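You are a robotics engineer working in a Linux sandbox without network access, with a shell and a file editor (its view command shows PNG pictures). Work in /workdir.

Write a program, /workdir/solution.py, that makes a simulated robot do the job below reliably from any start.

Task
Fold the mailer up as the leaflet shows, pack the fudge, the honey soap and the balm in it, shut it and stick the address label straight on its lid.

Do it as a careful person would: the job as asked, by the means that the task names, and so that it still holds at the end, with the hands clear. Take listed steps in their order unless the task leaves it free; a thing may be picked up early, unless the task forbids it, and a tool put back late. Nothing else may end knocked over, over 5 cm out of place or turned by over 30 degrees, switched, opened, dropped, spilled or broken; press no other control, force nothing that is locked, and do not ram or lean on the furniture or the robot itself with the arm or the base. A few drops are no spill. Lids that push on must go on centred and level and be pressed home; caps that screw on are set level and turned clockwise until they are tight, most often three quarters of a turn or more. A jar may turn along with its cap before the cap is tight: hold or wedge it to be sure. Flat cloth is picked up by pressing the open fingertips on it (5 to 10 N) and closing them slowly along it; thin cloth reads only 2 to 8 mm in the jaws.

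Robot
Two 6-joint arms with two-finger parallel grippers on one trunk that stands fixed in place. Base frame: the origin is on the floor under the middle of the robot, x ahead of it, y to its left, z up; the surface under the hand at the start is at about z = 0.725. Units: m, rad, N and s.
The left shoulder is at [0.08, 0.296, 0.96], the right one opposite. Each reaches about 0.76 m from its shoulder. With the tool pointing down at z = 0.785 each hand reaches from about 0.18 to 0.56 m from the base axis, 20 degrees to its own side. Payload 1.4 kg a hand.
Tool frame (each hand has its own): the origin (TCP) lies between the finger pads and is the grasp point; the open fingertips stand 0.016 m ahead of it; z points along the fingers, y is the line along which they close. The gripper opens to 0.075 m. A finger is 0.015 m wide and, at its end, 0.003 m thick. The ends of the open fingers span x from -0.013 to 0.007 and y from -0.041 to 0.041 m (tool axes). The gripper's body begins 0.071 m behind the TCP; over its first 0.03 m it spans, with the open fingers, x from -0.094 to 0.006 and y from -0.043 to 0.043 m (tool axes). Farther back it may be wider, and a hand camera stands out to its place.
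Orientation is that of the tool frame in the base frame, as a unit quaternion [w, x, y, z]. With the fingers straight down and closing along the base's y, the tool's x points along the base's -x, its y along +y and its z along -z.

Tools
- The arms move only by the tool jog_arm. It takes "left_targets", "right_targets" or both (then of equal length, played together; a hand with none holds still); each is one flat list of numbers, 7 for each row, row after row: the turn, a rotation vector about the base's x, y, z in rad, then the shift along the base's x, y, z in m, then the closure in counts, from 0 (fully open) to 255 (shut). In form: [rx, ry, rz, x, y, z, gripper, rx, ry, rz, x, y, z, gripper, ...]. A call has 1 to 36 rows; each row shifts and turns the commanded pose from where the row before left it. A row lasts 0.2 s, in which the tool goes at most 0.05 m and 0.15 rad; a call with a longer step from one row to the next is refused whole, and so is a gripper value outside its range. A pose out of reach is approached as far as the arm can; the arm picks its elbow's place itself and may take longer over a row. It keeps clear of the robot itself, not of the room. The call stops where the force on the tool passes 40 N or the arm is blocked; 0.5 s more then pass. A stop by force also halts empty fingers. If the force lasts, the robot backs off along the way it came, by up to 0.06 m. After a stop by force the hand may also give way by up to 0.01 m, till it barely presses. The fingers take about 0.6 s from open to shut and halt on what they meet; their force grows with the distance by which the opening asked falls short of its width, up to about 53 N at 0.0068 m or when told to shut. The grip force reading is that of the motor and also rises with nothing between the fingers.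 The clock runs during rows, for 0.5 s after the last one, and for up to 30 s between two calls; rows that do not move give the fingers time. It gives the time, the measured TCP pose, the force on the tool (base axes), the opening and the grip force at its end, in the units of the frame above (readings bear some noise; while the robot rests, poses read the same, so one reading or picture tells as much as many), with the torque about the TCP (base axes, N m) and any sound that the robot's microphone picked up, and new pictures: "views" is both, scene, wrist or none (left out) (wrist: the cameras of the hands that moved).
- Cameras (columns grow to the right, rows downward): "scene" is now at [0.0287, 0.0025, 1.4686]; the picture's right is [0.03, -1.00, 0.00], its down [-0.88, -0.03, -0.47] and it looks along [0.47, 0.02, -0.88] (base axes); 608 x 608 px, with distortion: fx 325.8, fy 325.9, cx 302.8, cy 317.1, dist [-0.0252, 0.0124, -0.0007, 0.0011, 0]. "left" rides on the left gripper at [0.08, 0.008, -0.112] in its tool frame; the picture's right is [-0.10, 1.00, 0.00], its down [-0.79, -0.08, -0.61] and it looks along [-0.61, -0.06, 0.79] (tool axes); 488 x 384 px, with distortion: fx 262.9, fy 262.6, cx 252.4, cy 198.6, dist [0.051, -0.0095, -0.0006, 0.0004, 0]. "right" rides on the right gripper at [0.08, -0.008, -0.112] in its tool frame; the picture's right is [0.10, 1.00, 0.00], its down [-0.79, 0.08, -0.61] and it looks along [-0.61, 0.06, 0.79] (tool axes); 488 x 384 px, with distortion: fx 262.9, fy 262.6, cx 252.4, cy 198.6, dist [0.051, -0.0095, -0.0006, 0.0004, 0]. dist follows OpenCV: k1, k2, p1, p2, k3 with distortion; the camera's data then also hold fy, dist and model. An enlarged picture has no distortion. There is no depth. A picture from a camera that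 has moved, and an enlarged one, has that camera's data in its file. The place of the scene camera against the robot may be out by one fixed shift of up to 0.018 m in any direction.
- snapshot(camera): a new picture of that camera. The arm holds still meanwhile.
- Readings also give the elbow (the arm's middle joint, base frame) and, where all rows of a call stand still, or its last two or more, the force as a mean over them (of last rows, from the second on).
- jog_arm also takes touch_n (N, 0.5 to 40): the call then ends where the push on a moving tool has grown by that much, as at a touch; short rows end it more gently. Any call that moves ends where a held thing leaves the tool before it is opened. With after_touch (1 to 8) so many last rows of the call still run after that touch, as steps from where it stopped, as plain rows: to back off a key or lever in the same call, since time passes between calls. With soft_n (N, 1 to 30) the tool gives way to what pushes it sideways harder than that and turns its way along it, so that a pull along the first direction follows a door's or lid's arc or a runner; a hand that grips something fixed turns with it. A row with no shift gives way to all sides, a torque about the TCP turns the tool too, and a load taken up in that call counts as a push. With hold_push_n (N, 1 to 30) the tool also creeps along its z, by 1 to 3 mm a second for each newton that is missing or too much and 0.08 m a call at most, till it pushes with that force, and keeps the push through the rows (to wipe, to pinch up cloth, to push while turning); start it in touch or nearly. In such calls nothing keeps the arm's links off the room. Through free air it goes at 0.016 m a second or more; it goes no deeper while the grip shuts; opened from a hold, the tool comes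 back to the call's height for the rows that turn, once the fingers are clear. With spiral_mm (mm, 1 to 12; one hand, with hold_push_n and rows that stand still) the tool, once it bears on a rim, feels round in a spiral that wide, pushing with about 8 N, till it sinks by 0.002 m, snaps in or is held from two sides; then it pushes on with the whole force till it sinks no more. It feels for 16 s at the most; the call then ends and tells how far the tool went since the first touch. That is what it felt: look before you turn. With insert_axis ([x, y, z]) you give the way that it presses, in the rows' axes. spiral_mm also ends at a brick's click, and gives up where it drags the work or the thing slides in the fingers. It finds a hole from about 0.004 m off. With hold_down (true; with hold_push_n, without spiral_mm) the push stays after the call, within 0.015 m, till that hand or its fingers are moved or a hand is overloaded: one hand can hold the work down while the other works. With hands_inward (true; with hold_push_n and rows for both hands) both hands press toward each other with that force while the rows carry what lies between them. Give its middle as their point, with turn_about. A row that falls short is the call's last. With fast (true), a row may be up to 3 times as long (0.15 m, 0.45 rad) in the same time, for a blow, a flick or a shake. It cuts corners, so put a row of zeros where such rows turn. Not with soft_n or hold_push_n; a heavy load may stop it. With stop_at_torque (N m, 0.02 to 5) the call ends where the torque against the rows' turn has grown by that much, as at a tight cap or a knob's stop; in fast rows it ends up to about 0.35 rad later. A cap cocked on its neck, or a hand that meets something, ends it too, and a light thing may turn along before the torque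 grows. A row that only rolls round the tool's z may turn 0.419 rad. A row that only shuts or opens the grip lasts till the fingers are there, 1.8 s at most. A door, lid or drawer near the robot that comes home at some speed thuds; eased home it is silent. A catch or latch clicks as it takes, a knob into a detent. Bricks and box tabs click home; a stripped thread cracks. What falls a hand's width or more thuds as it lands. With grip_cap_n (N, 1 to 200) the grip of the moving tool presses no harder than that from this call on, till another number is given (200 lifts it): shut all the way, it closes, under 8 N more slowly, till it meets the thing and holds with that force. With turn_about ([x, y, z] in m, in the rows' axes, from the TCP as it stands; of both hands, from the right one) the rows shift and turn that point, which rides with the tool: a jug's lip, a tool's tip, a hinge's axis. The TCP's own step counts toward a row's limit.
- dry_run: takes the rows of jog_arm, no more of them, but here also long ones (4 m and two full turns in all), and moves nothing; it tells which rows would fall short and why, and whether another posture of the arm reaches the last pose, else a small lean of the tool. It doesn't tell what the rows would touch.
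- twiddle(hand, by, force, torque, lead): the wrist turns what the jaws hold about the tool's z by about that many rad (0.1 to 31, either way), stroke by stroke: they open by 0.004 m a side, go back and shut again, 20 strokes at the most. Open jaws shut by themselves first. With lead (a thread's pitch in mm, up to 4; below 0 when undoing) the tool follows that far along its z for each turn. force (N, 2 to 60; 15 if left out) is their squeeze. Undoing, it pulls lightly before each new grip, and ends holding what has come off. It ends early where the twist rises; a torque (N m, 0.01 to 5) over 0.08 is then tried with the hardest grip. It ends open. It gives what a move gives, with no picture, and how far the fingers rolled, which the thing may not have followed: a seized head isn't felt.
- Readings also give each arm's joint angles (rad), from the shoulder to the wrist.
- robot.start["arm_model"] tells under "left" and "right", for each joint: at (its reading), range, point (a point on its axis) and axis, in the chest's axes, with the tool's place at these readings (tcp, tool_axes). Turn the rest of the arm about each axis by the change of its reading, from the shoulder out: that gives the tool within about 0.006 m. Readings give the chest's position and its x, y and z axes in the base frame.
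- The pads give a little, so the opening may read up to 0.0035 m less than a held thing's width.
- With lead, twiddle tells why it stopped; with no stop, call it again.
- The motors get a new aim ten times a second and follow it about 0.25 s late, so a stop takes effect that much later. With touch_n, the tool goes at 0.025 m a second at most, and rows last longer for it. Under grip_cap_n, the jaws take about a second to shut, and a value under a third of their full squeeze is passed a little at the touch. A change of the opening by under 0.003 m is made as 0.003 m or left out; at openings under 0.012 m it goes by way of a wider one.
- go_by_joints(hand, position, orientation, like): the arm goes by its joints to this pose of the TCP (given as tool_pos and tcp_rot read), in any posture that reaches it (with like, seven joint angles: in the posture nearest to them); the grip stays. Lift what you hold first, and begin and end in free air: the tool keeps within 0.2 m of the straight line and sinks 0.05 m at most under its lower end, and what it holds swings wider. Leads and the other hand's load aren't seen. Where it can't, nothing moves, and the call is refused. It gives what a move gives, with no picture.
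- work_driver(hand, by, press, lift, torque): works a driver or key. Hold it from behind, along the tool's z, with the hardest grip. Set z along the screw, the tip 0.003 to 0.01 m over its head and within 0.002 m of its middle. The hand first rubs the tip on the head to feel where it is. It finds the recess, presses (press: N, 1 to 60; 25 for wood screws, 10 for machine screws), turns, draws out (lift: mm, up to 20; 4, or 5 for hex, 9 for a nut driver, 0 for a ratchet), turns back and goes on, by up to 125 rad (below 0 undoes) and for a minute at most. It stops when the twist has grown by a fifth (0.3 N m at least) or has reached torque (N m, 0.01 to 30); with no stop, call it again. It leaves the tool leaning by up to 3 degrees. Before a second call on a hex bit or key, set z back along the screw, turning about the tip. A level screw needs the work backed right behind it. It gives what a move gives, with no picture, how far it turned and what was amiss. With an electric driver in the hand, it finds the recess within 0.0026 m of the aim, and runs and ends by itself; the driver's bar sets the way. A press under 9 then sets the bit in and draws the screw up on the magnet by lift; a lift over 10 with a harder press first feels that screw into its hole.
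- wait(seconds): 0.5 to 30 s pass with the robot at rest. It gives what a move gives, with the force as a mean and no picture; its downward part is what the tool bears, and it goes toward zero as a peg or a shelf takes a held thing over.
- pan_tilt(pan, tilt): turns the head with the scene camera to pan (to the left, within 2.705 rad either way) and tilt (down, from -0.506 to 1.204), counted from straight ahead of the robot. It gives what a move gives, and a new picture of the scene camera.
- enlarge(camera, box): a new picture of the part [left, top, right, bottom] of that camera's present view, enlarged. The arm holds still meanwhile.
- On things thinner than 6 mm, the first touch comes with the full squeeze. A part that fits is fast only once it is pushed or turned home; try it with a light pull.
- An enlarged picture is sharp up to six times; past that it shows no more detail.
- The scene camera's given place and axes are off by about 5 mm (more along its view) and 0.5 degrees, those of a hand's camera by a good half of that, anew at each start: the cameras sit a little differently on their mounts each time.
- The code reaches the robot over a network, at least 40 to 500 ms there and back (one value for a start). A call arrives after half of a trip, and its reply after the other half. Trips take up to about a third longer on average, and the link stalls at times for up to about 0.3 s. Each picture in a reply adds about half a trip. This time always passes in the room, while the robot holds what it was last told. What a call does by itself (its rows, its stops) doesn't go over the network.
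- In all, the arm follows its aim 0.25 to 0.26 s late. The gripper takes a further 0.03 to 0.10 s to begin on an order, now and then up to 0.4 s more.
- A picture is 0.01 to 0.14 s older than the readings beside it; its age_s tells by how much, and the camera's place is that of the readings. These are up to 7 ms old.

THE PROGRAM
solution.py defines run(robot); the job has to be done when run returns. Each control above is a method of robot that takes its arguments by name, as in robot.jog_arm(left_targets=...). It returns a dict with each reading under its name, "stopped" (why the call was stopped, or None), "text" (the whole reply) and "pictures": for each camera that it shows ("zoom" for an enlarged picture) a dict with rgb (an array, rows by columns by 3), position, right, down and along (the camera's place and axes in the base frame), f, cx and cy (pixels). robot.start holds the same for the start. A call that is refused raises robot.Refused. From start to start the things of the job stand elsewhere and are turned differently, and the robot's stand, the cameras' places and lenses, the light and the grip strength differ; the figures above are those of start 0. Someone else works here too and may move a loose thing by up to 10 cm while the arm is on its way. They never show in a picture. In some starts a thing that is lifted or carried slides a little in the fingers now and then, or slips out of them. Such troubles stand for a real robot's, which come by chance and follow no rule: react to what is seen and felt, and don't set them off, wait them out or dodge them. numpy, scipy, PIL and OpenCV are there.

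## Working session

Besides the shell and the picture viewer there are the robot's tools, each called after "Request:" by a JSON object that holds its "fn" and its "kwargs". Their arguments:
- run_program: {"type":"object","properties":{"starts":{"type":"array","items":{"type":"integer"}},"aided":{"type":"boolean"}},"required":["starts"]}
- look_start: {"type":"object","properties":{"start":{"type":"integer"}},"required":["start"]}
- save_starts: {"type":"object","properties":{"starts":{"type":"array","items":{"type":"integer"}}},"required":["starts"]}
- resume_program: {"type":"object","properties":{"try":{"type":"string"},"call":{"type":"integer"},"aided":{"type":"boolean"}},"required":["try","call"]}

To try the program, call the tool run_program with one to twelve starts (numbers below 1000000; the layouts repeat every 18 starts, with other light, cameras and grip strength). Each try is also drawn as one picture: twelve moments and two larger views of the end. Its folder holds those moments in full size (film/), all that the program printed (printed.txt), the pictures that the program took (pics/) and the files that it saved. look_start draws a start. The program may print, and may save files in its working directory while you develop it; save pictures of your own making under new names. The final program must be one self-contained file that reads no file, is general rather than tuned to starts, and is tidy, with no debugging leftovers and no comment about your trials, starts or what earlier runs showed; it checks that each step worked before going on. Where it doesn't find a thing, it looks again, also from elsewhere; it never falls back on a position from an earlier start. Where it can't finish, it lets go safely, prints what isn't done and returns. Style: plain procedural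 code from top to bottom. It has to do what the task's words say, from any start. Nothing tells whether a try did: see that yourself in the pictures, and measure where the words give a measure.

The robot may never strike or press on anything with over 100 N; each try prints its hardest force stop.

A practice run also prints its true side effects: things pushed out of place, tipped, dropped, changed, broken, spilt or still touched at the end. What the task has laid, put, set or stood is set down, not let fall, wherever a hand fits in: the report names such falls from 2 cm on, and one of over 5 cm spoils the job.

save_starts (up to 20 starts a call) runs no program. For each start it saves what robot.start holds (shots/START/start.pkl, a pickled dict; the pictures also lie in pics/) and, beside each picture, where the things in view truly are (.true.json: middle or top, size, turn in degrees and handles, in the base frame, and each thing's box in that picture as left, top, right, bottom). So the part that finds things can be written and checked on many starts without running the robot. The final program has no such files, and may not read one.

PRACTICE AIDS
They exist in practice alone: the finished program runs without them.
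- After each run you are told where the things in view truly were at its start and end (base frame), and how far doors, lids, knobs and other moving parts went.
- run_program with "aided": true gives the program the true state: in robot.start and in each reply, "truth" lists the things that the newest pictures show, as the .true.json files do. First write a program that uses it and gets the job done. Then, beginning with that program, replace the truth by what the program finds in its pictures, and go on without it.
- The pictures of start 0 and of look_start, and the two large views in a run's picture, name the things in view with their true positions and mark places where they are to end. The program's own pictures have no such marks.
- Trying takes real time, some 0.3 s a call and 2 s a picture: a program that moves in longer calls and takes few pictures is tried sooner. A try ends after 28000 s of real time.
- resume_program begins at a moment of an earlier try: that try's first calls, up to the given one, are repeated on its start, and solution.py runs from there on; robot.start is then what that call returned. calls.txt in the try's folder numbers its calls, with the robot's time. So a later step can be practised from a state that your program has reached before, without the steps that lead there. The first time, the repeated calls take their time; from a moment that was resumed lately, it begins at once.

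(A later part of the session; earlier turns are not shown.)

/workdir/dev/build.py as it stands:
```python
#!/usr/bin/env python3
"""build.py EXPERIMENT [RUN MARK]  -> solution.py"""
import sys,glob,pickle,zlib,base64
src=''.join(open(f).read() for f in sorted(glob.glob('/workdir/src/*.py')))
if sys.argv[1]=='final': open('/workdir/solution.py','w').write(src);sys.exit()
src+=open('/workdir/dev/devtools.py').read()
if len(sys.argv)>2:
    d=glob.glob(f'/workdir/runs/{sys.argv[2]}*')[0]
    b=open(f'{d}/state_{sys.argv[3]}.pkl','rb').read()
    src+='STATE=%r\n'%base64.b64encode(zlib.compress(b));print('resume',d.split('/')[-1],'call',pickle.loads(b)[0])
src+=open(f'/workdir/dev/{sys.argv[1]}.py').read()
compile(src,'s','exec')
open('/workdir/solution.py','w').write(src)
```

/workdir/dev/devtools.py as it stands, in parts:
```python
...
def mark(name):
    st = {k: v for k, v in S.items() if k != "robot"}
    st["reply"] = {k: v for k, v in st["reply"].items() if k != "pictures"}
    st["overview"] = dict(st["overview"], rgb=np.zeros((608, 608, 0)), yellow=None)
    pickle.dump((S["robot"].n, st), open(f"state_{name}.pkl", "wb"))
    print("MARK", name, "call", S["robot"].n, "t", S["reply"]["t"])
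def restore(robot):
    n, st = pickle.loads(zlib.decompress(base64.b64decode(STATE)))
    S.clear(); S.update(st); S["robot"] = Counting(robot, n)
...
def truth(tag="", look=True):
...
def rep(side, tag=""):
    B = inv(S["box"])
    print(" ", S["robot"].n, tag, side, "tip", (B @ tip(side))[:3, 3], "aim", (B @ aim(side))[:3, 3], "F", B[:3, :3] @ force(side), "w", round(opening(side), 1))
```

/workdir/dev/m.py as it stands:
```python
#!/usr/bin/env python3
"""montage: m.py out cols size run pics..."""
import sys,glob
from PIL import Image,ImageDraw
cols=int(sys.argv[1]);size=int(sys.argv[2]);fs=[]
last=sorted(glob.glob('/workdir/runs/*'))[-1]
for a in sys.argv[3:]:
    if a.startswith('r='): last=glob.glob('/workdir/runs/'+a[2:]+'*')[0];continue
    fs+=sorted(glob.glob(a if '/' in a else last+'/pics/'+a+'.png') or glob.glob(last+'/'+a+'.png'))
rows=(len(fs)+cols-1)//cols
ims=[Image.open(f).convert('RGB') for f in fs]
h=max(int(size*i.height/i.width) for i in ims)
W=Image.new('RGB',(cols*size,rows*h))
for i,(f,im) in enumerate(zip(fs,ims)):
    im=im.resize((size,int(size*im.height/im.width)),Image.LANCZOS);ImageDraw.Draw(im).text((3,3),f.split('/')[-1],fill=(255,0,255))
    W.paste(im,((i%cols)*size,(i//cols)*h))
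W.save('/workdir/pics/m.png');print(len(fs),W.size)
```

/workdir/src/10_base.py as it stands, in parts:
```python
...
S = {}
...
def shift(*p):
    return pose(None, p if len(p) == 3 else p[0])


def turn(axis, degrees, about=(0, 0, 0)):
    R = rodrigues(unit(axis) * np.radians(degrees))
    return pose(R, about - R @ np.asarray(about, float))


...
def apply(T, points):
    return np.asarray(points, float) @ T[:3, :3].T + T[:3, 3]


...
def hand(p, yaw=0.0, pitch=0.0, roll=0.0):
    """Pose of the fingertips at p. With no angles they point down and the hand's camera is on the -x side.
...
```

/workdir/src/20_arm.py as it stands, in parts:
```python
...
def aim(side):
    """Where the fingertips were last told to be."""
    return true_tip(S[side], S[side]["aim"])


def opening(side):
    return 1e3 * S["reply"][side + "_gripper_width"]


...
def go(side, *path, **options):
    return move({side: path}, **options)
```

Request:
{"fn": "resume_program", "kwargs": {"try": "010_start0", "call": 25, "aided": true}}

```text
start 0: the program ran to its end; ended at 84 s after 16 calls; force stops 0; side effects: gift is still touched; picture: runs/012_start0/film.png
truly, at the start (base frame, m): mailer middle [0.406, -0.031, 0.726], turned -90.0 degrees; fudge middle [0.55, 0.192, 0.734], turned 158.0 degrees; mailer inside top [0.41, -0.031, 0.728], turned -90.0 degrees; honey soap middle [0.38, 0.367, 0.734], turned -55.0 degrees; balm middle [0.502, 0.295, 0.734], turned 175.0 degrees; address label middle [0.464, -0.336, 0.8], turned -123.0 degrees; mailer left inner wall middle [0.405, 0.164, 0.726], turned to 0.0 degrees (shut 90.0, open 0.0); mailer left wall top middle [0.405, 0.129, 0.726], turned to 0.0 degrees (shut 90.0, open 0.0); mailer left outer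 wall middle [0.406, 0.094, 0.726], turned to -0.0 degrees (shut 90.0, open 0.0); label feeder middle [0.498, -0.358, 0.762], turned -123.0 degrees; mailer left front ear middle [0.319, 0.084, 0.726], turned to -0.0 degrees (shut 90.0, open 0.0); mailer left back ear middle [0.492, 0.085, 0.726], turned to 0.0 degrees (shut 90.0, open 0.0); mailer left lid wing middle [0.58, 0.075, 0.726], turned to 0.0 degrees (shut 90.0, open 0.0); mailer front wall middle [0.318, -0.031, 0.726], turned to 0.0 degrees (shut 90.0, open 0.0); mailer right inner wall middle [0.406, -0.225, 0.726], turned to 0.0 degrees (shut 90.0, open 0.0); mailer back wall middle [0.494, -0.03, 0.726], turned to -0.0 degrees (shut 90.0, open 0.0)
truly, at the end (base frame, m): mailer middle [0.403, -0.031, 0.727], turned -90.0 degrees; fudge middle [0.55, 0.192, 0.734], turned 158.0 degrees; mailer inside top [0.407, -0.031, 0.728], turned -90.0 degrees; honey soap middle [0.38, 0.367, 0.734], turned -55.0 degrees; balm middle [0.502, 0.295, 0.734], turned 175.0 degrees; address label middle [0.464, -0.336, 0.8], turned -123.0 degrees; mailer front wall middle [0.316, -0.031, 0.728], turned to 2.7 degrees (shut 90.0, open 0.0); mailer right front ear middle [0.317, -0.146, 0.728], turned to 0.0 degrees (shut 90.0, open 0.0); mailer right outer wall middle [0.404, -0.156, 0.727], turned to 0.1 degrees (shut 90.0, open 0.0); mailer left front ear middle [0.317, 0.084, 0.728], turned to 0.0 degrees (shut 90.0, open 0.0); mailer right wall top middle [0.404, -0.191, 0.727], turned to -0.0 degrees (shut 90.0, open 0.0); mailer back wall middle [0.492, -0.031, 0.727], turned to -0.0 degrees (shut 90.0, open 0.0); mailer left outer wall middle [0.403, 0.094, 0.727], turned to 0.0 degrees (shut 90.0, open 0.0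); mailer right inner wall middle [0.404, -0.225, 0.727], turned to -0.0 degrees (shut 90.0, open 0.0); mailer right back ear middle [0.49, -0.146, 0.727], turned to 0.0 degrees (shut 90.0, open 0.0); mailer left wall top middle [0.403, 0.129, 0.727], turned to -0.0 degrees (shut 90.0, open 0.0)
truly, parts that move: mailer left inner wall turns from 90 (shut) to 0 (open) degrees: 0 at the start, 0 to 0 on the way, 0 at the end; mailer left wall top turns from 90 (shut) to 0 (open) degrees: 0 at the start, 0 to 0 on the way, -0 at the end; mailer left outer wall turns from 90 (shut) to 0 (open) degrees: -0 at the start, -0 to 0.1 on the way, 0 at the end; mailer left front ear turns from 90 (shut) to 0 (open) degrees: -0 at the start, -0 to -0 on the way, 0 at the end; mailer left back ear turns from 90 (shut) to 0 (open) degrees: 0 at the start, 0 to 0 on the way, 0 at the end; mailer left lid wing turns from 90 (shut) to 0 (open) degrees: 0 at the start, 0 to 0 on the way, 0 at the end; mailer front wall turns from 90 (shut) to 0 (open) degrees: 0 at the start, 0 to 10.2 on the way, 2.7 at the end; mailer right inner wall turns from 90 (shut) to 0 (open) degrees: 0 at the start, 0 to 0 on the way, -0 at the end
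  26  right tip [-87.5 -30.3   0.2] aim [-86.5 -30.  -10.1] F [-0.2  0.4 20.5] w 74.9
  27  right tip [-89.5 -31.6  -0.1] aim [-86.5 -30.  -10.1] F [-2.   2.8 19.7] w 65.4
7.9
  28  right tip [-89.2 -31.2   5.4] aim [-87.4 -30.   -4.4] F [-5.1  0.3 18. ] w 65.2
6.2 [0.08, -0.72, 0.12]
T 29 10 box[403, -31, 726],-90,0 F=10
  31  right tip [-89.  -31.1  11.1] aim [-87.4 -30.    1.4] F [-1.1  0.7 13.1] w 60.4
0.0 [0.07, -0.38, 0.1]
T 32 20 box[404, -31, 727],-90,0 F=3
  34  right tip [-88.1 -31.6  17.2] aim [-86.4 -30.    7.2] F [ 0.3  1.6 11.9] w 60.4
0.1 [0.05, -0.34, 0.03]
T 35 30 box[404, -31, 727],-90,0 F=3
  37  right tip [-85.8 -30.5  23.1] aim [-84.3 -30.   12.6] F [ 0.1 -0.5 10.4] w 60.4
0.0 [0.06, -0.3, 0.04]
T 38 40 box[404, -31, 727],-90,0 F=3
MARK lifted call 39 t 82.0
T 41 open box[403, -31, 727],-90,0 F=3
```

```bash
cd /workdir; ls runs/012_start0/pics | grep png; dev/m.py 2 608 $(ls runs/012_start0/pics/*.png | sed -n '2p;4p')
```

```text
043_zoom.png
044_zoom.png
046_zoom.png
047_zoom.png
049_zoom.png
050_zoom.png
053_zoom.png
054_zoom.png
056_zoom.png
2 (1216, 479)
```

View /workdir/pics/m.png

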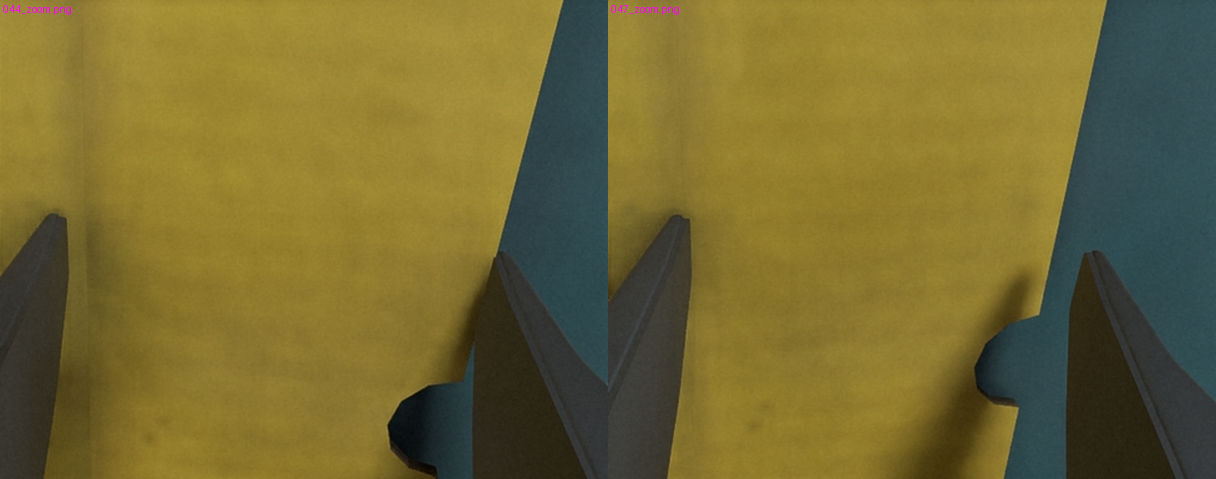

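```bash
cd /workdir
cat > dev/x1.py <<'EOF'
def run(robot):
    restore(robot)
    B = S["box"]
    s = "right"
    def P(z, roll, w):
        return B @ hand((-49, -30, z), 90, 0, roll) @ shift(0, w / 2, 0)
    for k in range(3):
        go(s, P(-8, -3.5, 75), speed=40); rep(s)
        go(s, 58., grip_cap_n=9, settle=1); rep(s)
        w = opening(s)
        T = aim(s); A = apply(T, (0, -w / 2, -7))
        go(s, *[turn(B[:3, 1], a, A) @ T for a in (7, 14, 21, 28)], speed=100); rep(s); print(S["reply"]["right_gripper_force"], S["reply"]["right_torque"]); truth("up")
        go(s, 75., settle=2); truth("open")
        go(s, shift(0, 0, 14) @ aim(s), P(8, -3.5, 75), speed=60)
    mark("lifted")
EOF
dev/build.py x1 010 ready
```

```text
resume 010_start0 call 25
```

Request:
{"fn": "resume_program", "kwargs": {"try": "010_start0", "call": 25, "aided": true}}

```text
start 0: the program ran to its end; ended at 100 s after 21 calls; force stops 0; side effects: none; picture: runs/013_start0/film.png
truly, at the start (base frame, m): mailer middle [0.406, -0.031, 0.726], turned -90.0 degrees; fudge middle [0.55, 0.192, 0.734], turned 158.0 degrees; mailer inside top [0.41, -0.031, 0.728], turned -90.0 degrees; honey soap middle [0.38, 0.367, 0.734], turned -55.0 degrees; balm middle [0.502, 0.295, 0.734], turned 175.0 degrees; address label middle [0.464, -0.336, 0.8], turned -123.0 degrees; mailer left inner wall middle [0.405, 0.164, 0.726], turned to 0.0 degrees (shut 90.0, open 0.0); mailer left wall top middle [0.405, 0.129, 0.726], turned to 0.0 degrees (shut 90.0, open 0.0); mailer left outer wall middle [0.406, 0.094, 0.726], turned to -0.0 degrees (shut 90.0, open 0.0); label feeder middle [0.498, -0.358, 0.762], turned -123.0 degrees; mailer left front ear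 middle [0.319, 0.084, 0.726], turned to -0.0 degrees (shut 90.0, open 0.0); mailer left back ear middle [0.492, 0.085, 0.726], turned to 0.0 degrees (shut 90.0, open 0.0); mailer left lid wing middle [0.58, 0.075, 0.726], turned to 0.0 degrees (shut 90.0, open 0.0); mailer front wall middle [0.318, -0.031, 0.726], turned to 0.0 degrees (shut 90.0, open 0.0); mailer right inner wall middle [0.406, -0.225, 0.726], turned to 0.0 degrees (shut 90.0, open 0.0); mailer back wall middle [0.494, -0.03, 0.726], turned to -0.0 degrees (shut 90.0, open 0.0)
truly, at the end (base frame, m): mailer middle [0.406, -0.033, 0.727], turned -89.0 degrees; fudge middle [0.55, 0.192, 0.734], turned 158.0 degrees; mailer inside top [0.41, -0.033, 0.728], turned -89.0 degrees; honey soap middle [0.38, 0.367, 0.734], turned -55.0 degrees; balm middle [0.502, 0.295, 0.734], turned 175.0 degrees; address label middle [0.464, -0.336, 0.8], turned -123.0 degrees; mailer front wall middle [0.319, -0.034, 0.734], turned to 13.6 degrees (shut 90.0, open 0.0); mailer right front ear middle [0.321, -0.149, 0.734], turned to 0.0 degrees (shut 90.0, open 0.0); mailer right outer wall middle [0.407, -0.158, 0.727], turned to 0.3 degrees (shut 90.0, open 0.0); mailer left front ear middle [0.319, 0.081, 0.734], turned to 0.0 degrees (shut 90.0, open 0.0); mailer right wall top middle [0.408, -0.193, 0.727], turned to -0.0 degrees (shut 90.0, open 0.0); mailer left outer wall middle [0.404, 0.092, 0.727], turned to 0.0 degrees (shut 90.0, open 0.0); mailer back wall middle [0.494, -0.032, 0.727], turned to -0.0 degrees (shut 90.0, open 0.0); mailer right inner wall middle [0.408, -0.227, 0.727], turned to -0.0 degrees (shut 90.0, open 0.0); mailer right back ear middle [0.494, -0.147, 0.727], turned to 0.0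 degrees (shut 90.0, open 0.0); mailer left wall top middle [0.404, 0.127, 0.727], turned to -0.0 degrees (shut 90.0, open 0.0)
truly, parts that move: mailer left inner wall turns from 90 (shut) to 0 (open) degrees: 0 at the start, 0 to 0 on the way, 0 at the end; mailer left wall top turns from 90 (shut) to 0 (open) degrees: 0 at the start, 0 to 0 on the way, -0 at the end; mailer left outer wall turns from 90 (shut) to 0 (open) degrees: -0 at the start, -0 to 0.1 on the way, 0 at the end; mailer left front ear turns from 90 (shut) to 0 (open) degrees: -0 at the start, -0 to -0 on the way, 0 at the end; mailer left back ear turns from 90 (shut) to 0 (open) degrees: 0 at the start, 0 to 0 on the way, 0 at the end; mailer left lid wing turns from 90 (shut) to 0 (open) degrees: 0 at the start, 0 to 0 on the way, 0 at the end; mailer front wall turns from 90 (shut) to 0 (open) degrees: 0 at the start, 0 to 34.7 on the way, 13.6 at the end; mailer right inner wall turns from 90 (shut) to 0 (open) degrees: 0 at the start, 0 to 0 on the way, -0 at the end
  26  right tip [-88.8 -31.   -0.6] aim [-86.4 -30.  -10.3] F [ 1.9  3.  23.1] w 74.9
  27  right tip [-92.  -31.2  -0.6] aim [-86.4 -30.  -10.3] F [-2.9  2.5 23.6] w 62.5
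  28  right tip [-90.7 -31.3  15.5] aim [-87.  -30.    5.2] F [-1.4 -0.2 12.1] w 57.0
0.1 [0.05, -0.3, 0.05]
T 29 up box[402, -31, 727],-90,0 F=5 Ro=1
T 31 open box[402, -31, 727],-90,0 F=5 Ro=1
  33  right tip [-87.6 -29.4   0.1] aim [-86.4 -30.  -10.3] F [ 1.2  2.3 23.9] w 74.9
  34  right tip [-91.7 -30.3  -0.4] aim [-86.4 -30.  -10.3] F [-4.8  1.9 23.5] w 60.2
  35  right tip [-89.9 -31.   16.1] aim [-87.1 -30.    4.6] F [-1.7  0.9 13.5] w 59.5
7.8 [-0.01, -0.57, 0.05]
T 36 up box[403, -32, 726],-90,0 F=33
T 38 open box[403, -32, 727],-90,0 F=8
  40  right tip [-86.8 -29.6  -0. ] aim [-86.4 -30.  -10.3] F [-0.5  1.4 23.8] w 74.9
  41  right tip [-90.2 -30.3  -0.3] aim [-86.4 -30.  -10.3] F [-3.1  2.7 21. ] w 61.9
  42  right tip [-87.8 -30.3  15.5] aim [-87.  -30.    5.1] F [-0.4  2.6 13.3] w 59.1
8.1 [0.08, -0.52, 0.21]
T 43 up box[405, -32, 726],-89,0 F=35
T 45 open box[405, -33, 727],-89,0 F=14
MARK lifted call 46 t 99.4
```

```bash
cd /workdir && ls && wc -l src/*.py dev/*.py
```

```text
dev
pics
runs
shots
solution.py
src
start0
  119 src/10_base.py
  162 src/20_arm.py
   70 src/30_cam.py
  115 src/40_blank.py
   55 src/50_start.py
   13 dev/build.py
   20 dev/cal1.py
   44 dev/cal2.py
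   33 dev/cal3.py
   43 dev/devtools.py
   20 dev/e1.py
   13 dev/e2.py
   31 dev/genposes.py
   18 dev/geo1.py
   41 dev/kin.py
   42 dev/lib0.py
   17 dev/m.py
    1 dev/poses.py
   25 dev/rect.py
   70 dev/vis0.py
   19 dev/x0.py
   15 dev/x1.py
  986 total
```

```bash
cd /workdir && cat src/10_base.py src/20_arm.py
```

```text
"""Fold a roll-end mailer, pack it, shut it and label it.

Poses are 4x4 matrices. Lengths are in millimetres and angles in degrees, except at the robot's interface.
The mailer's frame lies under the middle of its floor: u towards the lid, v to the left, w up.
"""
import re

import cv2
import numpy as np
from scipy.ndimage import map_coordinates

SIDES = ("left", "right")
SIGN = {"left": 1, "right": -1}
OTHER = {"left": "right", "right": "left"}
TABLE = 725.0
TIP = 16.0
OPEN = 75.0
JOINTS = [0, 1, 3, 4, 5, 6]
X, Y, Z = np.eye(3)
S = {}


class Failed(Exception):
    """A step did not work and cannot be made good."""


# ---------------------------------------------------------------- geometry

def vec(*a):
    return np.array(a, float)


def unit(v):
    v = np.asarray(v, float)
    return v / np.linalg.norm(v, axis=-1, keepdims=True)


def rodrigues(w):
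    return cv2.Rodrigues(np.asarray(w, float))[0]


def rotvec(R):
    w = 0.5 * vec(R[2, 1] - R[1, 2], R[0, 2] - R[2, 0], R[1, 0] - R[0, 1])
    s, c = np.linalg.norm(w), 0.5 * (R[0, 0] + R[1, 1] + R[2, 2] - 1)
    if s < 1e-6:
        return w if c > 0 else cv2.Rodrigues(np.ascontiguousarray(R[:3, :3]))[0].ravel()
    return w * np.arctan2(s, c) / s


def pose(R=None, p=(0, 0, 0)):
    T = np.eye(4)
    if R is not None:
        T[:3, :3] = R[:3, :3]
    T[:3, 3] = p
    return T


def shift(*p):
    return pose(None, p if len(p) == 3 else p[0])


def turn(axis, degrees, about=(0, 0, 0)):
    R = rodrigues(unit(axis) * np.radians(degrees))
    return pose(R, about - R @ np.asarray(about, float))


def twist(x):
    return pose(rodrigues(x[:3]), x[3:6])


def inv(T):
    return pose(T[:3, :3].T, -T[:3, :3].T @ T[:3, 3])


def apply(T, points):
    return np.asarray(points, float) @ T[:3, :3].T + T[:3, 3]


def squared_up(R):
    u, _, vt = np.linalg.svd(np.asarray(R, float))
    return u @ vt


def blend(A, B, s):
    R = rodrigues(s * rotvec(B[:3, :3] @ A[:3, :3].T)) @ A[:3, :3]
    return pose(R, A[:3, 3] + s * (B[:3, 3] - A[:3, 3]))


def gap(A, B):
    """Distance (mm) and angle (degrees) between two poses."""
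    return np.linalg.norm(A[:3, 3] - B[:3, 3]), np.degrees(np.linalg.norm(rotvec(A[:3, :3] @ B[:3, :3].T)))


def heading(T):
    return np.degrees(np.arctan2(T[1, 0], T[0, 0]))


def wrap(degrees, period=360.0):
    return (degrees + period / 2) % period - period / 2


def hand(p, yaw=0.0, pitch=0.0, roll=0.0):
    """Pose of the fingertips at p. With no angles they point down and the hand's camera is on the -x side.

    yaw turns the hand about the vertical, pitch swings the tips away from the camera's side,
    roll swings them to the hand's left.
    """
    down = pose(np.diag([-1.0, 1.0, -1.0]))
    return shift(p) @ turn(Z, yaw) @ turn(Y, -pitch) @ turn(X, roll) @ down


def gauss_newton(residuals, x, steps, rounds=6):
    """Least squares with numeric derivatives; returns the solution and its normal matrix."""
    x = np.array(x, float)
    for _ in range(rounds):
        r = residuals(x)
        J = np.stack([(residuals(x + d) - r) / s for d, s in zip(np.diag(steps), steps)], 1)
        x -= np.linalg.solve(J.T @ J, J.T @ r)
    return x, J.T @ J


# ---------------------------------------------------------------- arms

def read_arm(start, side):
    """Kinematic model of an arm. Its tool point is the middle of the fingertips."""
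    m = start["arm_model"][side]
    chest = 1e3 * np.array(start["chest position"])
    tcp = pose(squared_up(np.array(m["tool_axes"]).T), 1e3 * np.array(m["tcp"]) + chest)
    arm = {"at": np.array(m["at"])[JOINTS], "range": np.array(m["range"])[JOINTS],
           "point": 1e3 * np.array(m["point"])[JOINTS] + chest, "axis": unit(np.array(m["axis"])[JOINTS]),
           "tip": tcp @ shift(0, 0, TIP), "error": np.zeros(18), "views": [], "width": OPEN}
    arm["eye"] = inv(arm["tip"]) @ given_camera(start["pictures"][side])
    arm["aim"] = np.array(start[side + "_joint angles"])[JOINTS]
    arm["sent"] = read_tcp(start, side)
    return arm


def read_tcp(reply, side):
    w, *v = reply[side + "_tcp_rot"]
    n = np.linalg.norm(v)
    return pose(rodrigues(np.array(v) / n * 2 * np.arctan2(n, w)), 1e3 * np.array(reply[side + "_tool_pos"]))


def chain(arm, q):
    """Fingertip pose, joint points and joint axes of the nominal arm."""
    R, t, points, axes = np.eye(3), np.zeros(3), [], []
    for point, axis, angle in zip(arm["point"], arm["axis"], q - arm["at"]):
        points.append(R @ point + t)
        axes.append(R @ axis)
        R = R @ rodrigues(axis * angle)
        t = points[-1] - R @ point
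    return pose(R, t) @ arm["tip"], np.array(points), np.array(axes)


def mount(arm, error):
    return shift(arm["point"][0]) @ twist(error[6:12]) @ shift(-arm["point"][0])


def true_tip(arm, q, error=None):
    error = arm["error"] if error is None else error
    return mount(arm, error) @ chain(arm, q + error[:6])[0]


def true_eye(arm, q, error=None):
    error = arm["error"] if error is None else error
    return true_tip(arm, q, error) @ arm["eye"] @ twist(error[12:])


def solve(arm, T, q=None):
    """Joint readings that truly bring the fingertips to T, and how far (mm) they fall short."""
    offset = arm["error"][:6]
    goal = inv(mount(arm, arm["error"])) @ T
    q = np.array(arm["aim"] if q is None else q)
    low, high = arm["range"].T + [[0.02], [-0.02]]
    for _ in range(40):
        now, points, axes = chain(arm, q + offset)
        e = np.r_[goal[:3, 3] - now[:3, 3], 150 * rotvec(goal[:3, :3] @ now[:3, :3].T)]
        if np.linalg.norm(e) < 0.02:
            break
        J = np.vstack([np.cross(axes, now[:3, 3] - points).T, 150 * axes.T])
        step = J.T @ np.linalg.solve(J @ J.T + 25 * np.eye(6), e)
        q = np.clip(q + step * min(1, 0.4 / np.abs(step).max()), low, high)
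    return q, np.linalg.norm(e)


def joints(side):
    return np.array(S["reply"][side + "_joint angles"])[JOINTS]


def tip(side):
    """Where the fingertips truly are."""
    return true_tip(S[side], joints(side))


def aim(side):
    """Where the fingertips were last told to be."""
    return true_tip(S[side], S[side]["aim"])


def opening(side):
    return 1e3 * S["reply"][side + "_gripper_width"]


def force(side):
    return np.array(S["reply"][side + "_contact_force"])


def waypoints(side, path, speed):
    """Cuts a path into rows of (joint readings, opening). Its items are poses, openings or (pose, opening)."""
    arm = S[side]
    T, width, q, rows = aim(side), arm["width"], arm["aim"], []
    for item in path:
        if isinstance(item, tuple):
            goal, goal_width = item
        else:
            goal, goal_width = (T, item) if np.isscalar(item) else (item, width)
        far, angle = gap(T, goal)
        count = max(1, int(np.ceil(max(far / (0.2 * speed), angle / min(7.0, 0.2 * speed), abs(goal_width - width) / 25) - 1e-3)))
        for i in range(1, count + 1):
            q, short = solve(arm, blend(T, goal, i / count), q)
            if short > 8:
                raise Failed(f"the {side} hand cannot reach {np.round(goal[:3, 3])}")
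            rows.append((q, width + (goal_width - width) * i / count))
        T, width = goal, goal_width
    return rows


def move(paths, speed=150.0, settle=0, views=None, **options):
    """Plays a path for one hand or both ({side: path}); the shorter one is stretched to end with the other."""
    plans = {side: waypoints(side, path, speed) for side, path in paths.items()}
    count = max(len(rows) for rows in plans.values())
    for side, rows in plans.items():
        knots = np.array([np.r_[S[side]["aim"], S[side]["width"]]] + [np.r_[q, width] for q, width in rows])
        at = np.r_[np.arange(1, count + 1) * len(rows) / count, [len(rows)] * settle]
        plans[side] = np.stack([np.interp(at, np.arange(len(knots)), column) for column in knots.T], 1)
    total = count + settle
    size = int(np.ceil(total / np.ceil(total / 36)))
    for first in range(0, total, size):
        call, sent = dict(options), {}
        for side, rows in plans.items():
            call[side + "_targets"], sent[side] = targets(side, rows[first:first + size])
        if views and first + size >= total:
            call["views"] = views
        S["reply"] = S["robot"].jog_arm(**call)
        if S["reply"]["stopped"]:
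            for side in plans:
                take_stock(side, sent[side])
            break
    return S["reply"]


def targets(side, rows):
    """The robot's relative rows for these joint readings and openings, and the commanded poses they pass."""
    arm, flat = S[side], []
    sent = [arm["sent"]]
    for row in rows:
        T = chain(arm, row[:6])[0] @ shift(0, 0, -TIP)
        w, d = rotvec(T[:3, :3] @ arm["sent"][:3, :3].T), (T[:3, 3] - arm["sent"][:3, 3]) / 1e3
        w, d = w * min(1, 0.149 / (np.linalg.norm(w) + 1e-9)), d * min(1, 0.0498 / (np.linalg.norm(d) + 1e-9))
        arm["sent"] = pose(rodrigues(w) @ arm["sent"][:3, :3], arm["sent"][:3, 3] + 1e3 * d)
        arm["aim"], arm["width"] = row[:6], row[6]
        flat += [*map(float, w), *map(float, d), float(np.clip(255 * (1 - row[6] / OPEN), 0, 255))]
        sent.append(arm["sent"])
    return flat, sent


def take_stock(side, sent):
    """After a stop the robot's command lies on the last row's line, as far along as the hand got, or at the hand."""
    arm, why = S[side], S["reply"]["stopped"]
    T = chain(arm, joints(side))[0] @ shift(0, 0, -TIP)
    row = re.search(r"row (\d+)", why)
    if row and "row's line" in why:
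        A, B = sent[int(row[1]) - 1:][:2]
        d = B[:3, 3] - A[:3, 3]
        T = blend(A, B, (T[:3, 3] - A[:3, 3]) @ d / (d @ d) if d @ d > 0.01 else 0)
    arm["sent"] = T
    arm["aim"] = solve(dict(arm, error=np.zeros(18)), T @ shift(0, 0, TIP), joints(side))[0]


def go(side, *path, **options):
    return move({side: path}, **options)
```

```bash
cd /workdir && cat src/30_cam.py src/40_blank.py src/50_start.py
```

```text
# ---------------------------------------------------------------- cameras

def given_camera(picture):
    axes = np.stack([picture["right"], picture["down"], picture["along"]], 1)
    return pose(squared_up(axes), 1e3 * np.array(picture["position"]))


def view_of(picture, camera):
    """A picture with its lens, the best known pose of its camera and a measure of yellowness."""
    rgb = picture["rgb"][..., :3].astype(np.float32)
    view = {"rgb": rgb, "camera": camera, "f": vec(picture["f"], picture.get("fy") or picture["f"]),
            "centre": vec(picture["cx"], picture["cy"]), "dist": picture.get("dist"),
            "yellow": (np.minimum(rgb[..., 0], rgb[..., 1]) - rgb[..., 2]) / (rgb.sum(-1) + 20)}
    if camera == "scene":
        view["pose"] = S["scene"] @ given_camera(picture)
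    else:
        view["joints"] = joints(camera)
        view["pose"] = true_eye(S[camera], view["joints"])
    return view


def snapshot(camera):
    return view_of(S["robot"].snapshot(camera=camera)["pictures"][camera], camera)


def close_up(points, margin=10.0):
    """An enlarged scene picture that holds these points."""
    spots = project(S["overview"], points)
    middle, half = (spots.max(0) + spots.min(0)) / 2, max(51, (spots.max(0) - spots.min(0)).max() / 2 + margin)
    size = S["overview"]["rgb"].shape[0]
    half = min(half, size / 2 - 1)
    middle = np.clip(middle, half, size - 1 - half)
    box = [int(v) for v in (*(middle - half), *(middle + half))]
    return view_of(S["robot"].enlarge(camera="scene", box=box)["pictures"]["zoom"], "scene")


def project(view, points, camera_pose=None):
    c = apply(inv(view["pose"] if camera_pose is None else camera_pose), points)
    depth = np.maximum(c[..., 2], 1.0)
    x, y = c[..., 0] / depth, c[..., 1] / depth
    if view["dist"] is not None:
        k1, k2, p1, p2, k3 = view["dist"]
        r2 = np.minimum(x * x + y * y, 3.0)
        k = 1 + r2 * (k1 + r2 * (k2 + r2 * k3))
        x, y = x * k + 2 * p1 * x * y + p2 * (r2 + 2 * x * x), y * k + p1 * (r2 + 2 * y * y) + 2 * p2 * x * y
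    return np.stack([x, y], -1) * view["f"] + view["centre"]


def sample(image, spots, order=1):
    return map_coordinates(image, [spots[..., 1], spots[..., 0]], order=order, mode="constant")


def from_above(view, image, frame, xs, ys):
    """The image as it lies on the x-y plane of a frame: rows go with xs, columns with ys."""
    x, y = np.meshgrid(xs, ys, indexing="ij")
    spots = project(view, apply(frame, np.stack([x, y, 0 * x], -1))).astype(np.float32)
    return cv2.remap(image, spots[..., 0], spots[..., 1], cv2.INTER_LINEAR)


def unhidden(view):
    """1 where the picture shows the room, 0 at its rim and behind the shut fingers of its own hand."""
    mask = np.zeros(view["rgb"].shape[:2], np.uint8)
    mask[3:-3, 3:-3] = 1
    if view["camera"] != "scene":
        own = [(235, 148), (210, 200), (165, 250), (160, 275), (90, 285), (90, 384), (445, 384), (445, 285),
               (345, 270), (335, 240), (290, 195), (270, 148)]
        cv2.fillPoly(mask, [np.array(own)], 0)
    return mask


# ---------------------------------------------------------------- the flat blank, and calibration against it

CARD = 3.0
RIM = [  # free edges of the left half, clockwise as seen from above
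    [(-118.7, 10.5), (-118.7, 90.3)],
    [(-116.9, 90.3), (-115.0, 117.8), (-101.8, 142.3), (-63.6, 142.3), (-59.8, 138.6)],
    [(-57.9, 145), (-57.9, 157)],
    [(-53.8, 158), (-50.9, 224.0), (-42, 224.0)], [(-18, 224.0), (18, 224.0)], [(42, 224.0), (50.9, 224.0), (53.8, 158)],
    [(57.9, 157), (57.9, 145)],
    [(59.8, 138.6), (63.6, 142.3), (101.8, 142.3), (115.3, 117.8), (116.8, 95)],
    [(126.6, 99.2), (133.8, 109.6), (143.9, 119), (156, 127.8), (169.2, 136.3), (203.8, 136.3), (222.7, 83.6)],
    [(231, 77.6), (266, 77.6), (275, 75.2), (282.8, 68), (286, 60), (286, 0)],
]
SLOTS = [[(u, 84.6), (u + 24, 84.6), (u + 24, 89.4), (u, 89.4), (u, 84.6)] for u in (-42, 18)]


def edge_points(lines, spacing=3.0):
    """Points along the edges of both halves of the blank's top face, with their outward normals."""
    points, normals = [], []
    for line in lines:
        for a, b in zip(np.array(line[:-1], float), np.array(line[1:], float)):
            count = max(1, int(np.linalg.norm(b - a) / spacing))
            du, dv = unit(b - a)
            for u, v in a + np.outer((np.arange(count) + 0.5) / count, b - a):
                points += [(u, v, CARD), (u, -v, CARD)]
                normals += [(-dv, du, 0), (-dv, -du, 0)]
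    return np.array(points), np.array(normals)


def find_edges(view, points, normals, tangents, reach, camera_pose=None):
    """Looks across each model edge for the step from card to background.

    Gives the spots found, the edges' normals in the picture and which of them were found.
    """
    spots = project(view, points, camera_pose)
    along = unit(project(view, points + tangents, camera_pose) - spots + 1e-9)
    across = np.stack([-along[:, 1], along[:, 0]], 1)
    across *= np.sign(((project(view, points + normals, camera_pose) - spots) * across).sum(1))[:, None]
    s = np.arange(-reach - 2, reach + 2.01, 0.5)
    lines = spots[:, None] + across[:, None] * s[None, :, None]
    warmth = sample(view["rgb"][..., 0] - view["rgb"][..., 2], lines)
    yellow, free = sample(view["yellow"], lines), sample(unhidden(view), lines, 0)
    step, s = warmth[:, 2:-6] - warmth[:, 6:-2], s[4:-4]
    valid = step * (yellow[:, :-8] > 0.15) * (yellow[:, 8:] < 0.1) * free[:, :-8] * free[:, 8:]
    best = (np.minimum(valid, 60) * np.exp(-0.5 * (s / reach) ** 2) if reach > 6 else valid).argmax(1)
    each, inner = np.arange(len(best)), np.clip(best, 1, len(s) - 2)
    a, b, c = (step[each, inner + k] for k in (-1, 0, 1))
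    offset = s[inner] + 0.5 * np.clip(0.5 * (a - c) / np.minimum(a - 2 * b + c, -1e-3), -1, 1)
    return spots + across * offset[:, None], across, (valid[each, best] > 15) & (best == inner)


def locate_camera(view, blank, reaches=(40, 30, 20, 12, 8, 5, 3, 3)):
    """The camera's pose from the outline of the flat blank, with its weight matrix; None if it does not fit."""
    points, normals = edge_points(RIM + SLOTS)
    points, normals = apply(blank, points), normals @ blank[:3, :3].T
    tangents, T = np.cross(normals, Z), view["pose"]
    for reach in reaches:
        spots, across, found = find_edges(view, points, normals, tangents, reach, T)
        if found.sum() < 60:
            return None
        stiff = vec(55, 55, 55, 0.3, 0.3, 0.3) * reach if reach > 6 else np.full(6, 1e-3)
        for _ in range(3):
            def miss(x):
                return ((project(view, points[found], T @ twist(x)) - spots[found]) * across[found]).sum(1)
            r = miss(np.zeros(6))
            weight = 1 / np.sqrt(1 + (r / max(0.5, (reach - 2) / 4)) ** 2)
            x, H = gauss_newton(lambda x: np.r_[weight * miss(x), stiff * x], np.zeros(6), [1e-5] * 3 + [1e-2] * 3, 1)
            T = T @ twist(x)
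    return (T, H) if np.mean(np.abs(r) < 1.0) > 0.75 else None


def blank_mask(us, vs):
    half = np.array([p for line in RIM for p in line])
    outline = np.vstack([half, half[::-1] * [1, -1]])
    mask = np.zeros((len(us), len(vs)), np.float32)
    cells = np.stack([(outline[:, 1] - vs[0]) / (vs[1] - vs[0]), (outline[:, 0] - us[0]) / (us[1] - us[0])], 1)
    cv2.fillPoly(mask, [np.round(cells * 16).astype(np.int32)], 1.0, shift=4)
    return mask


def search_blank(view):
    """The flat blank's pose on the table, by trying its shape in every direction; None if it is not in sight."""
    us, vs = np.arange(-150, 316, 4.0), np.arange(-256, 257, 4.0)
    shape = 2 * blank_mask(us, vs) - 1
    card = (view["yellow"] > 0.17).astype(np.float32)
    xs = np.arange(-600, 601, 4.0)
    best = (0.0, None)
    for angle in range(-90, 91, 3):
        frame = shift(400, 0, TABLE) @ turn(Z, angle)
        score = cv2.matchTemplate(from_above(view, card, frame @ shift(0, 0, CARD), xs, xs), shape, cv2.TM_CCORR)
        i, j = np.unravel_index(score.argmax(), score.shape)
        if score[i, j] > best[0]:
            best = (score[i, j], frame @ shift(xs[i] - us[0], xs[j] - vs[0], 0))
    return best[1] if best[0] > 0.6 * (shape > 0).sum() else None


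def fit_arm(side):
    """Joint offsets, mount error and camera error that explain the hand camera's views of the blank."""
    arm = S[side]
    spread = np.r_[[0.04] * 6, [0.012] * 3, 25, 25, 6, [0.005] * 3, [2.5] * 3]
    slack = np.diag([0.002] * 3 + [0.6] * 3) ** 2
    weights = [np.linalg.inv(np.linalg.cholesky(2 * np.linalg.inv(H) + slack)) for _, _, H in arm["views"]]

    def misses(error):
        deltas = [inv(T) @ true_eye(arm, q, error) for q, T, _ in arm["views"]]
        return np.array([W @ np.r_[rotvec(D), D[:3, 3]] for W, D in zip(weights, deltas)])

    trust = np.ones((len(weights), 1))
    for _ in range(3):
        arm["error"], _ = gauss_newton(lambda e: np.r_[(trust * misses(e)).ravel(), e / spread], arm["error"], spread * 1e-3, 2)
        sizes = np.linalg.norm(misses(arm["error"]), axis=1, keepdims=True)
        trust = 1 / np.sqrt(1 + (sizes / 5) ** 2)
    return sizes.ravel()


def park_pose(side):
    return hand((300, SIGN[side] * 480, 980), yaw=SIGN[side] * 20)


def park(*sides):
    move({side: [shift(0, 0, max(0, 900 - aim(side)[2, 3])) @ aim(side), park_pose(side)] for side in sides}, speed=220)


def begin(robot):
    S.clear()
    S.update(robot=robot, reply=robot.start, scene=np.eye(4))
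    for side in SIDES:
        S[side] = read_arm(robot.start, side)
    move({side: [(park_pose(side), 0.0)] for side in SIDES}, speed=220)
    S["overview"] = snapshot("scene")
    blank = search_blank(S["overview"])
    if blank is None:
        raise Failed("the flat mailer was not found")
    view = close_up(apply(blank, edge_points(RIM)[0]), 15)
    T, H = locate_camera(view, blank, (20, 12, 8, 5, 3, 3))
    S["scene"] = T @ inv(view["pose"])
    S["overview"]["pose"] = T
    S["box"] = blank


def calibration_poses(side):
    arm, sign = S[side], SIGN[side]
    wanted = [(0, 0, 0), (-60, 0, 0), (-110, 0, 0), (-90, 0, 35), (-40, -30, 0), (0, 0, -45), (0, 30, 0),
              (0, 0, 40), (50, 0, -35), (70, 0, 0), (40, -25, 0), (0, 15, -20)]
    poses, q = [], arm["aim"]
    for yaw, pitch, roll in wanted:
        for far in (260, 300, 220, 340):
            T = hand((0, 0, 0), sign * yaw, pitch, sign * roll)
            eye = T @ arm["eye"]
            look = eye[:3, :3] @ unit((0, -0.25, 1))
            T = shift(apply(S["box"], (20, sign * 30, 0)) - far * look - eye[:3, 3]) @ T
            if T[2, 3] > TABLE + 100 and solve(arm, T, arm["at"])[1] < 0.1:
                poses.append(T)
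                break
    return poses


def calibrate(side):
    arm = S[side]
    for T in calibration_poses(side):
        reply = go(side, T, speed=220, settle=1, views="wrist")
        view = view_of(reply["pictures"][side], side)
        found = locate_camera(view, S["box"])
        if found:
            arm["views"].append((view["joints"], *found))
            sizes = fit_arm(side)
    print(side, len(arm["views"]), np.round(sizes, 1), np.round(np.degrees(arm["error"][:9]), 2), np.round(arm["error"][9:12], 1), np.round(arm["error"][15:], 1))
    park(side)
```

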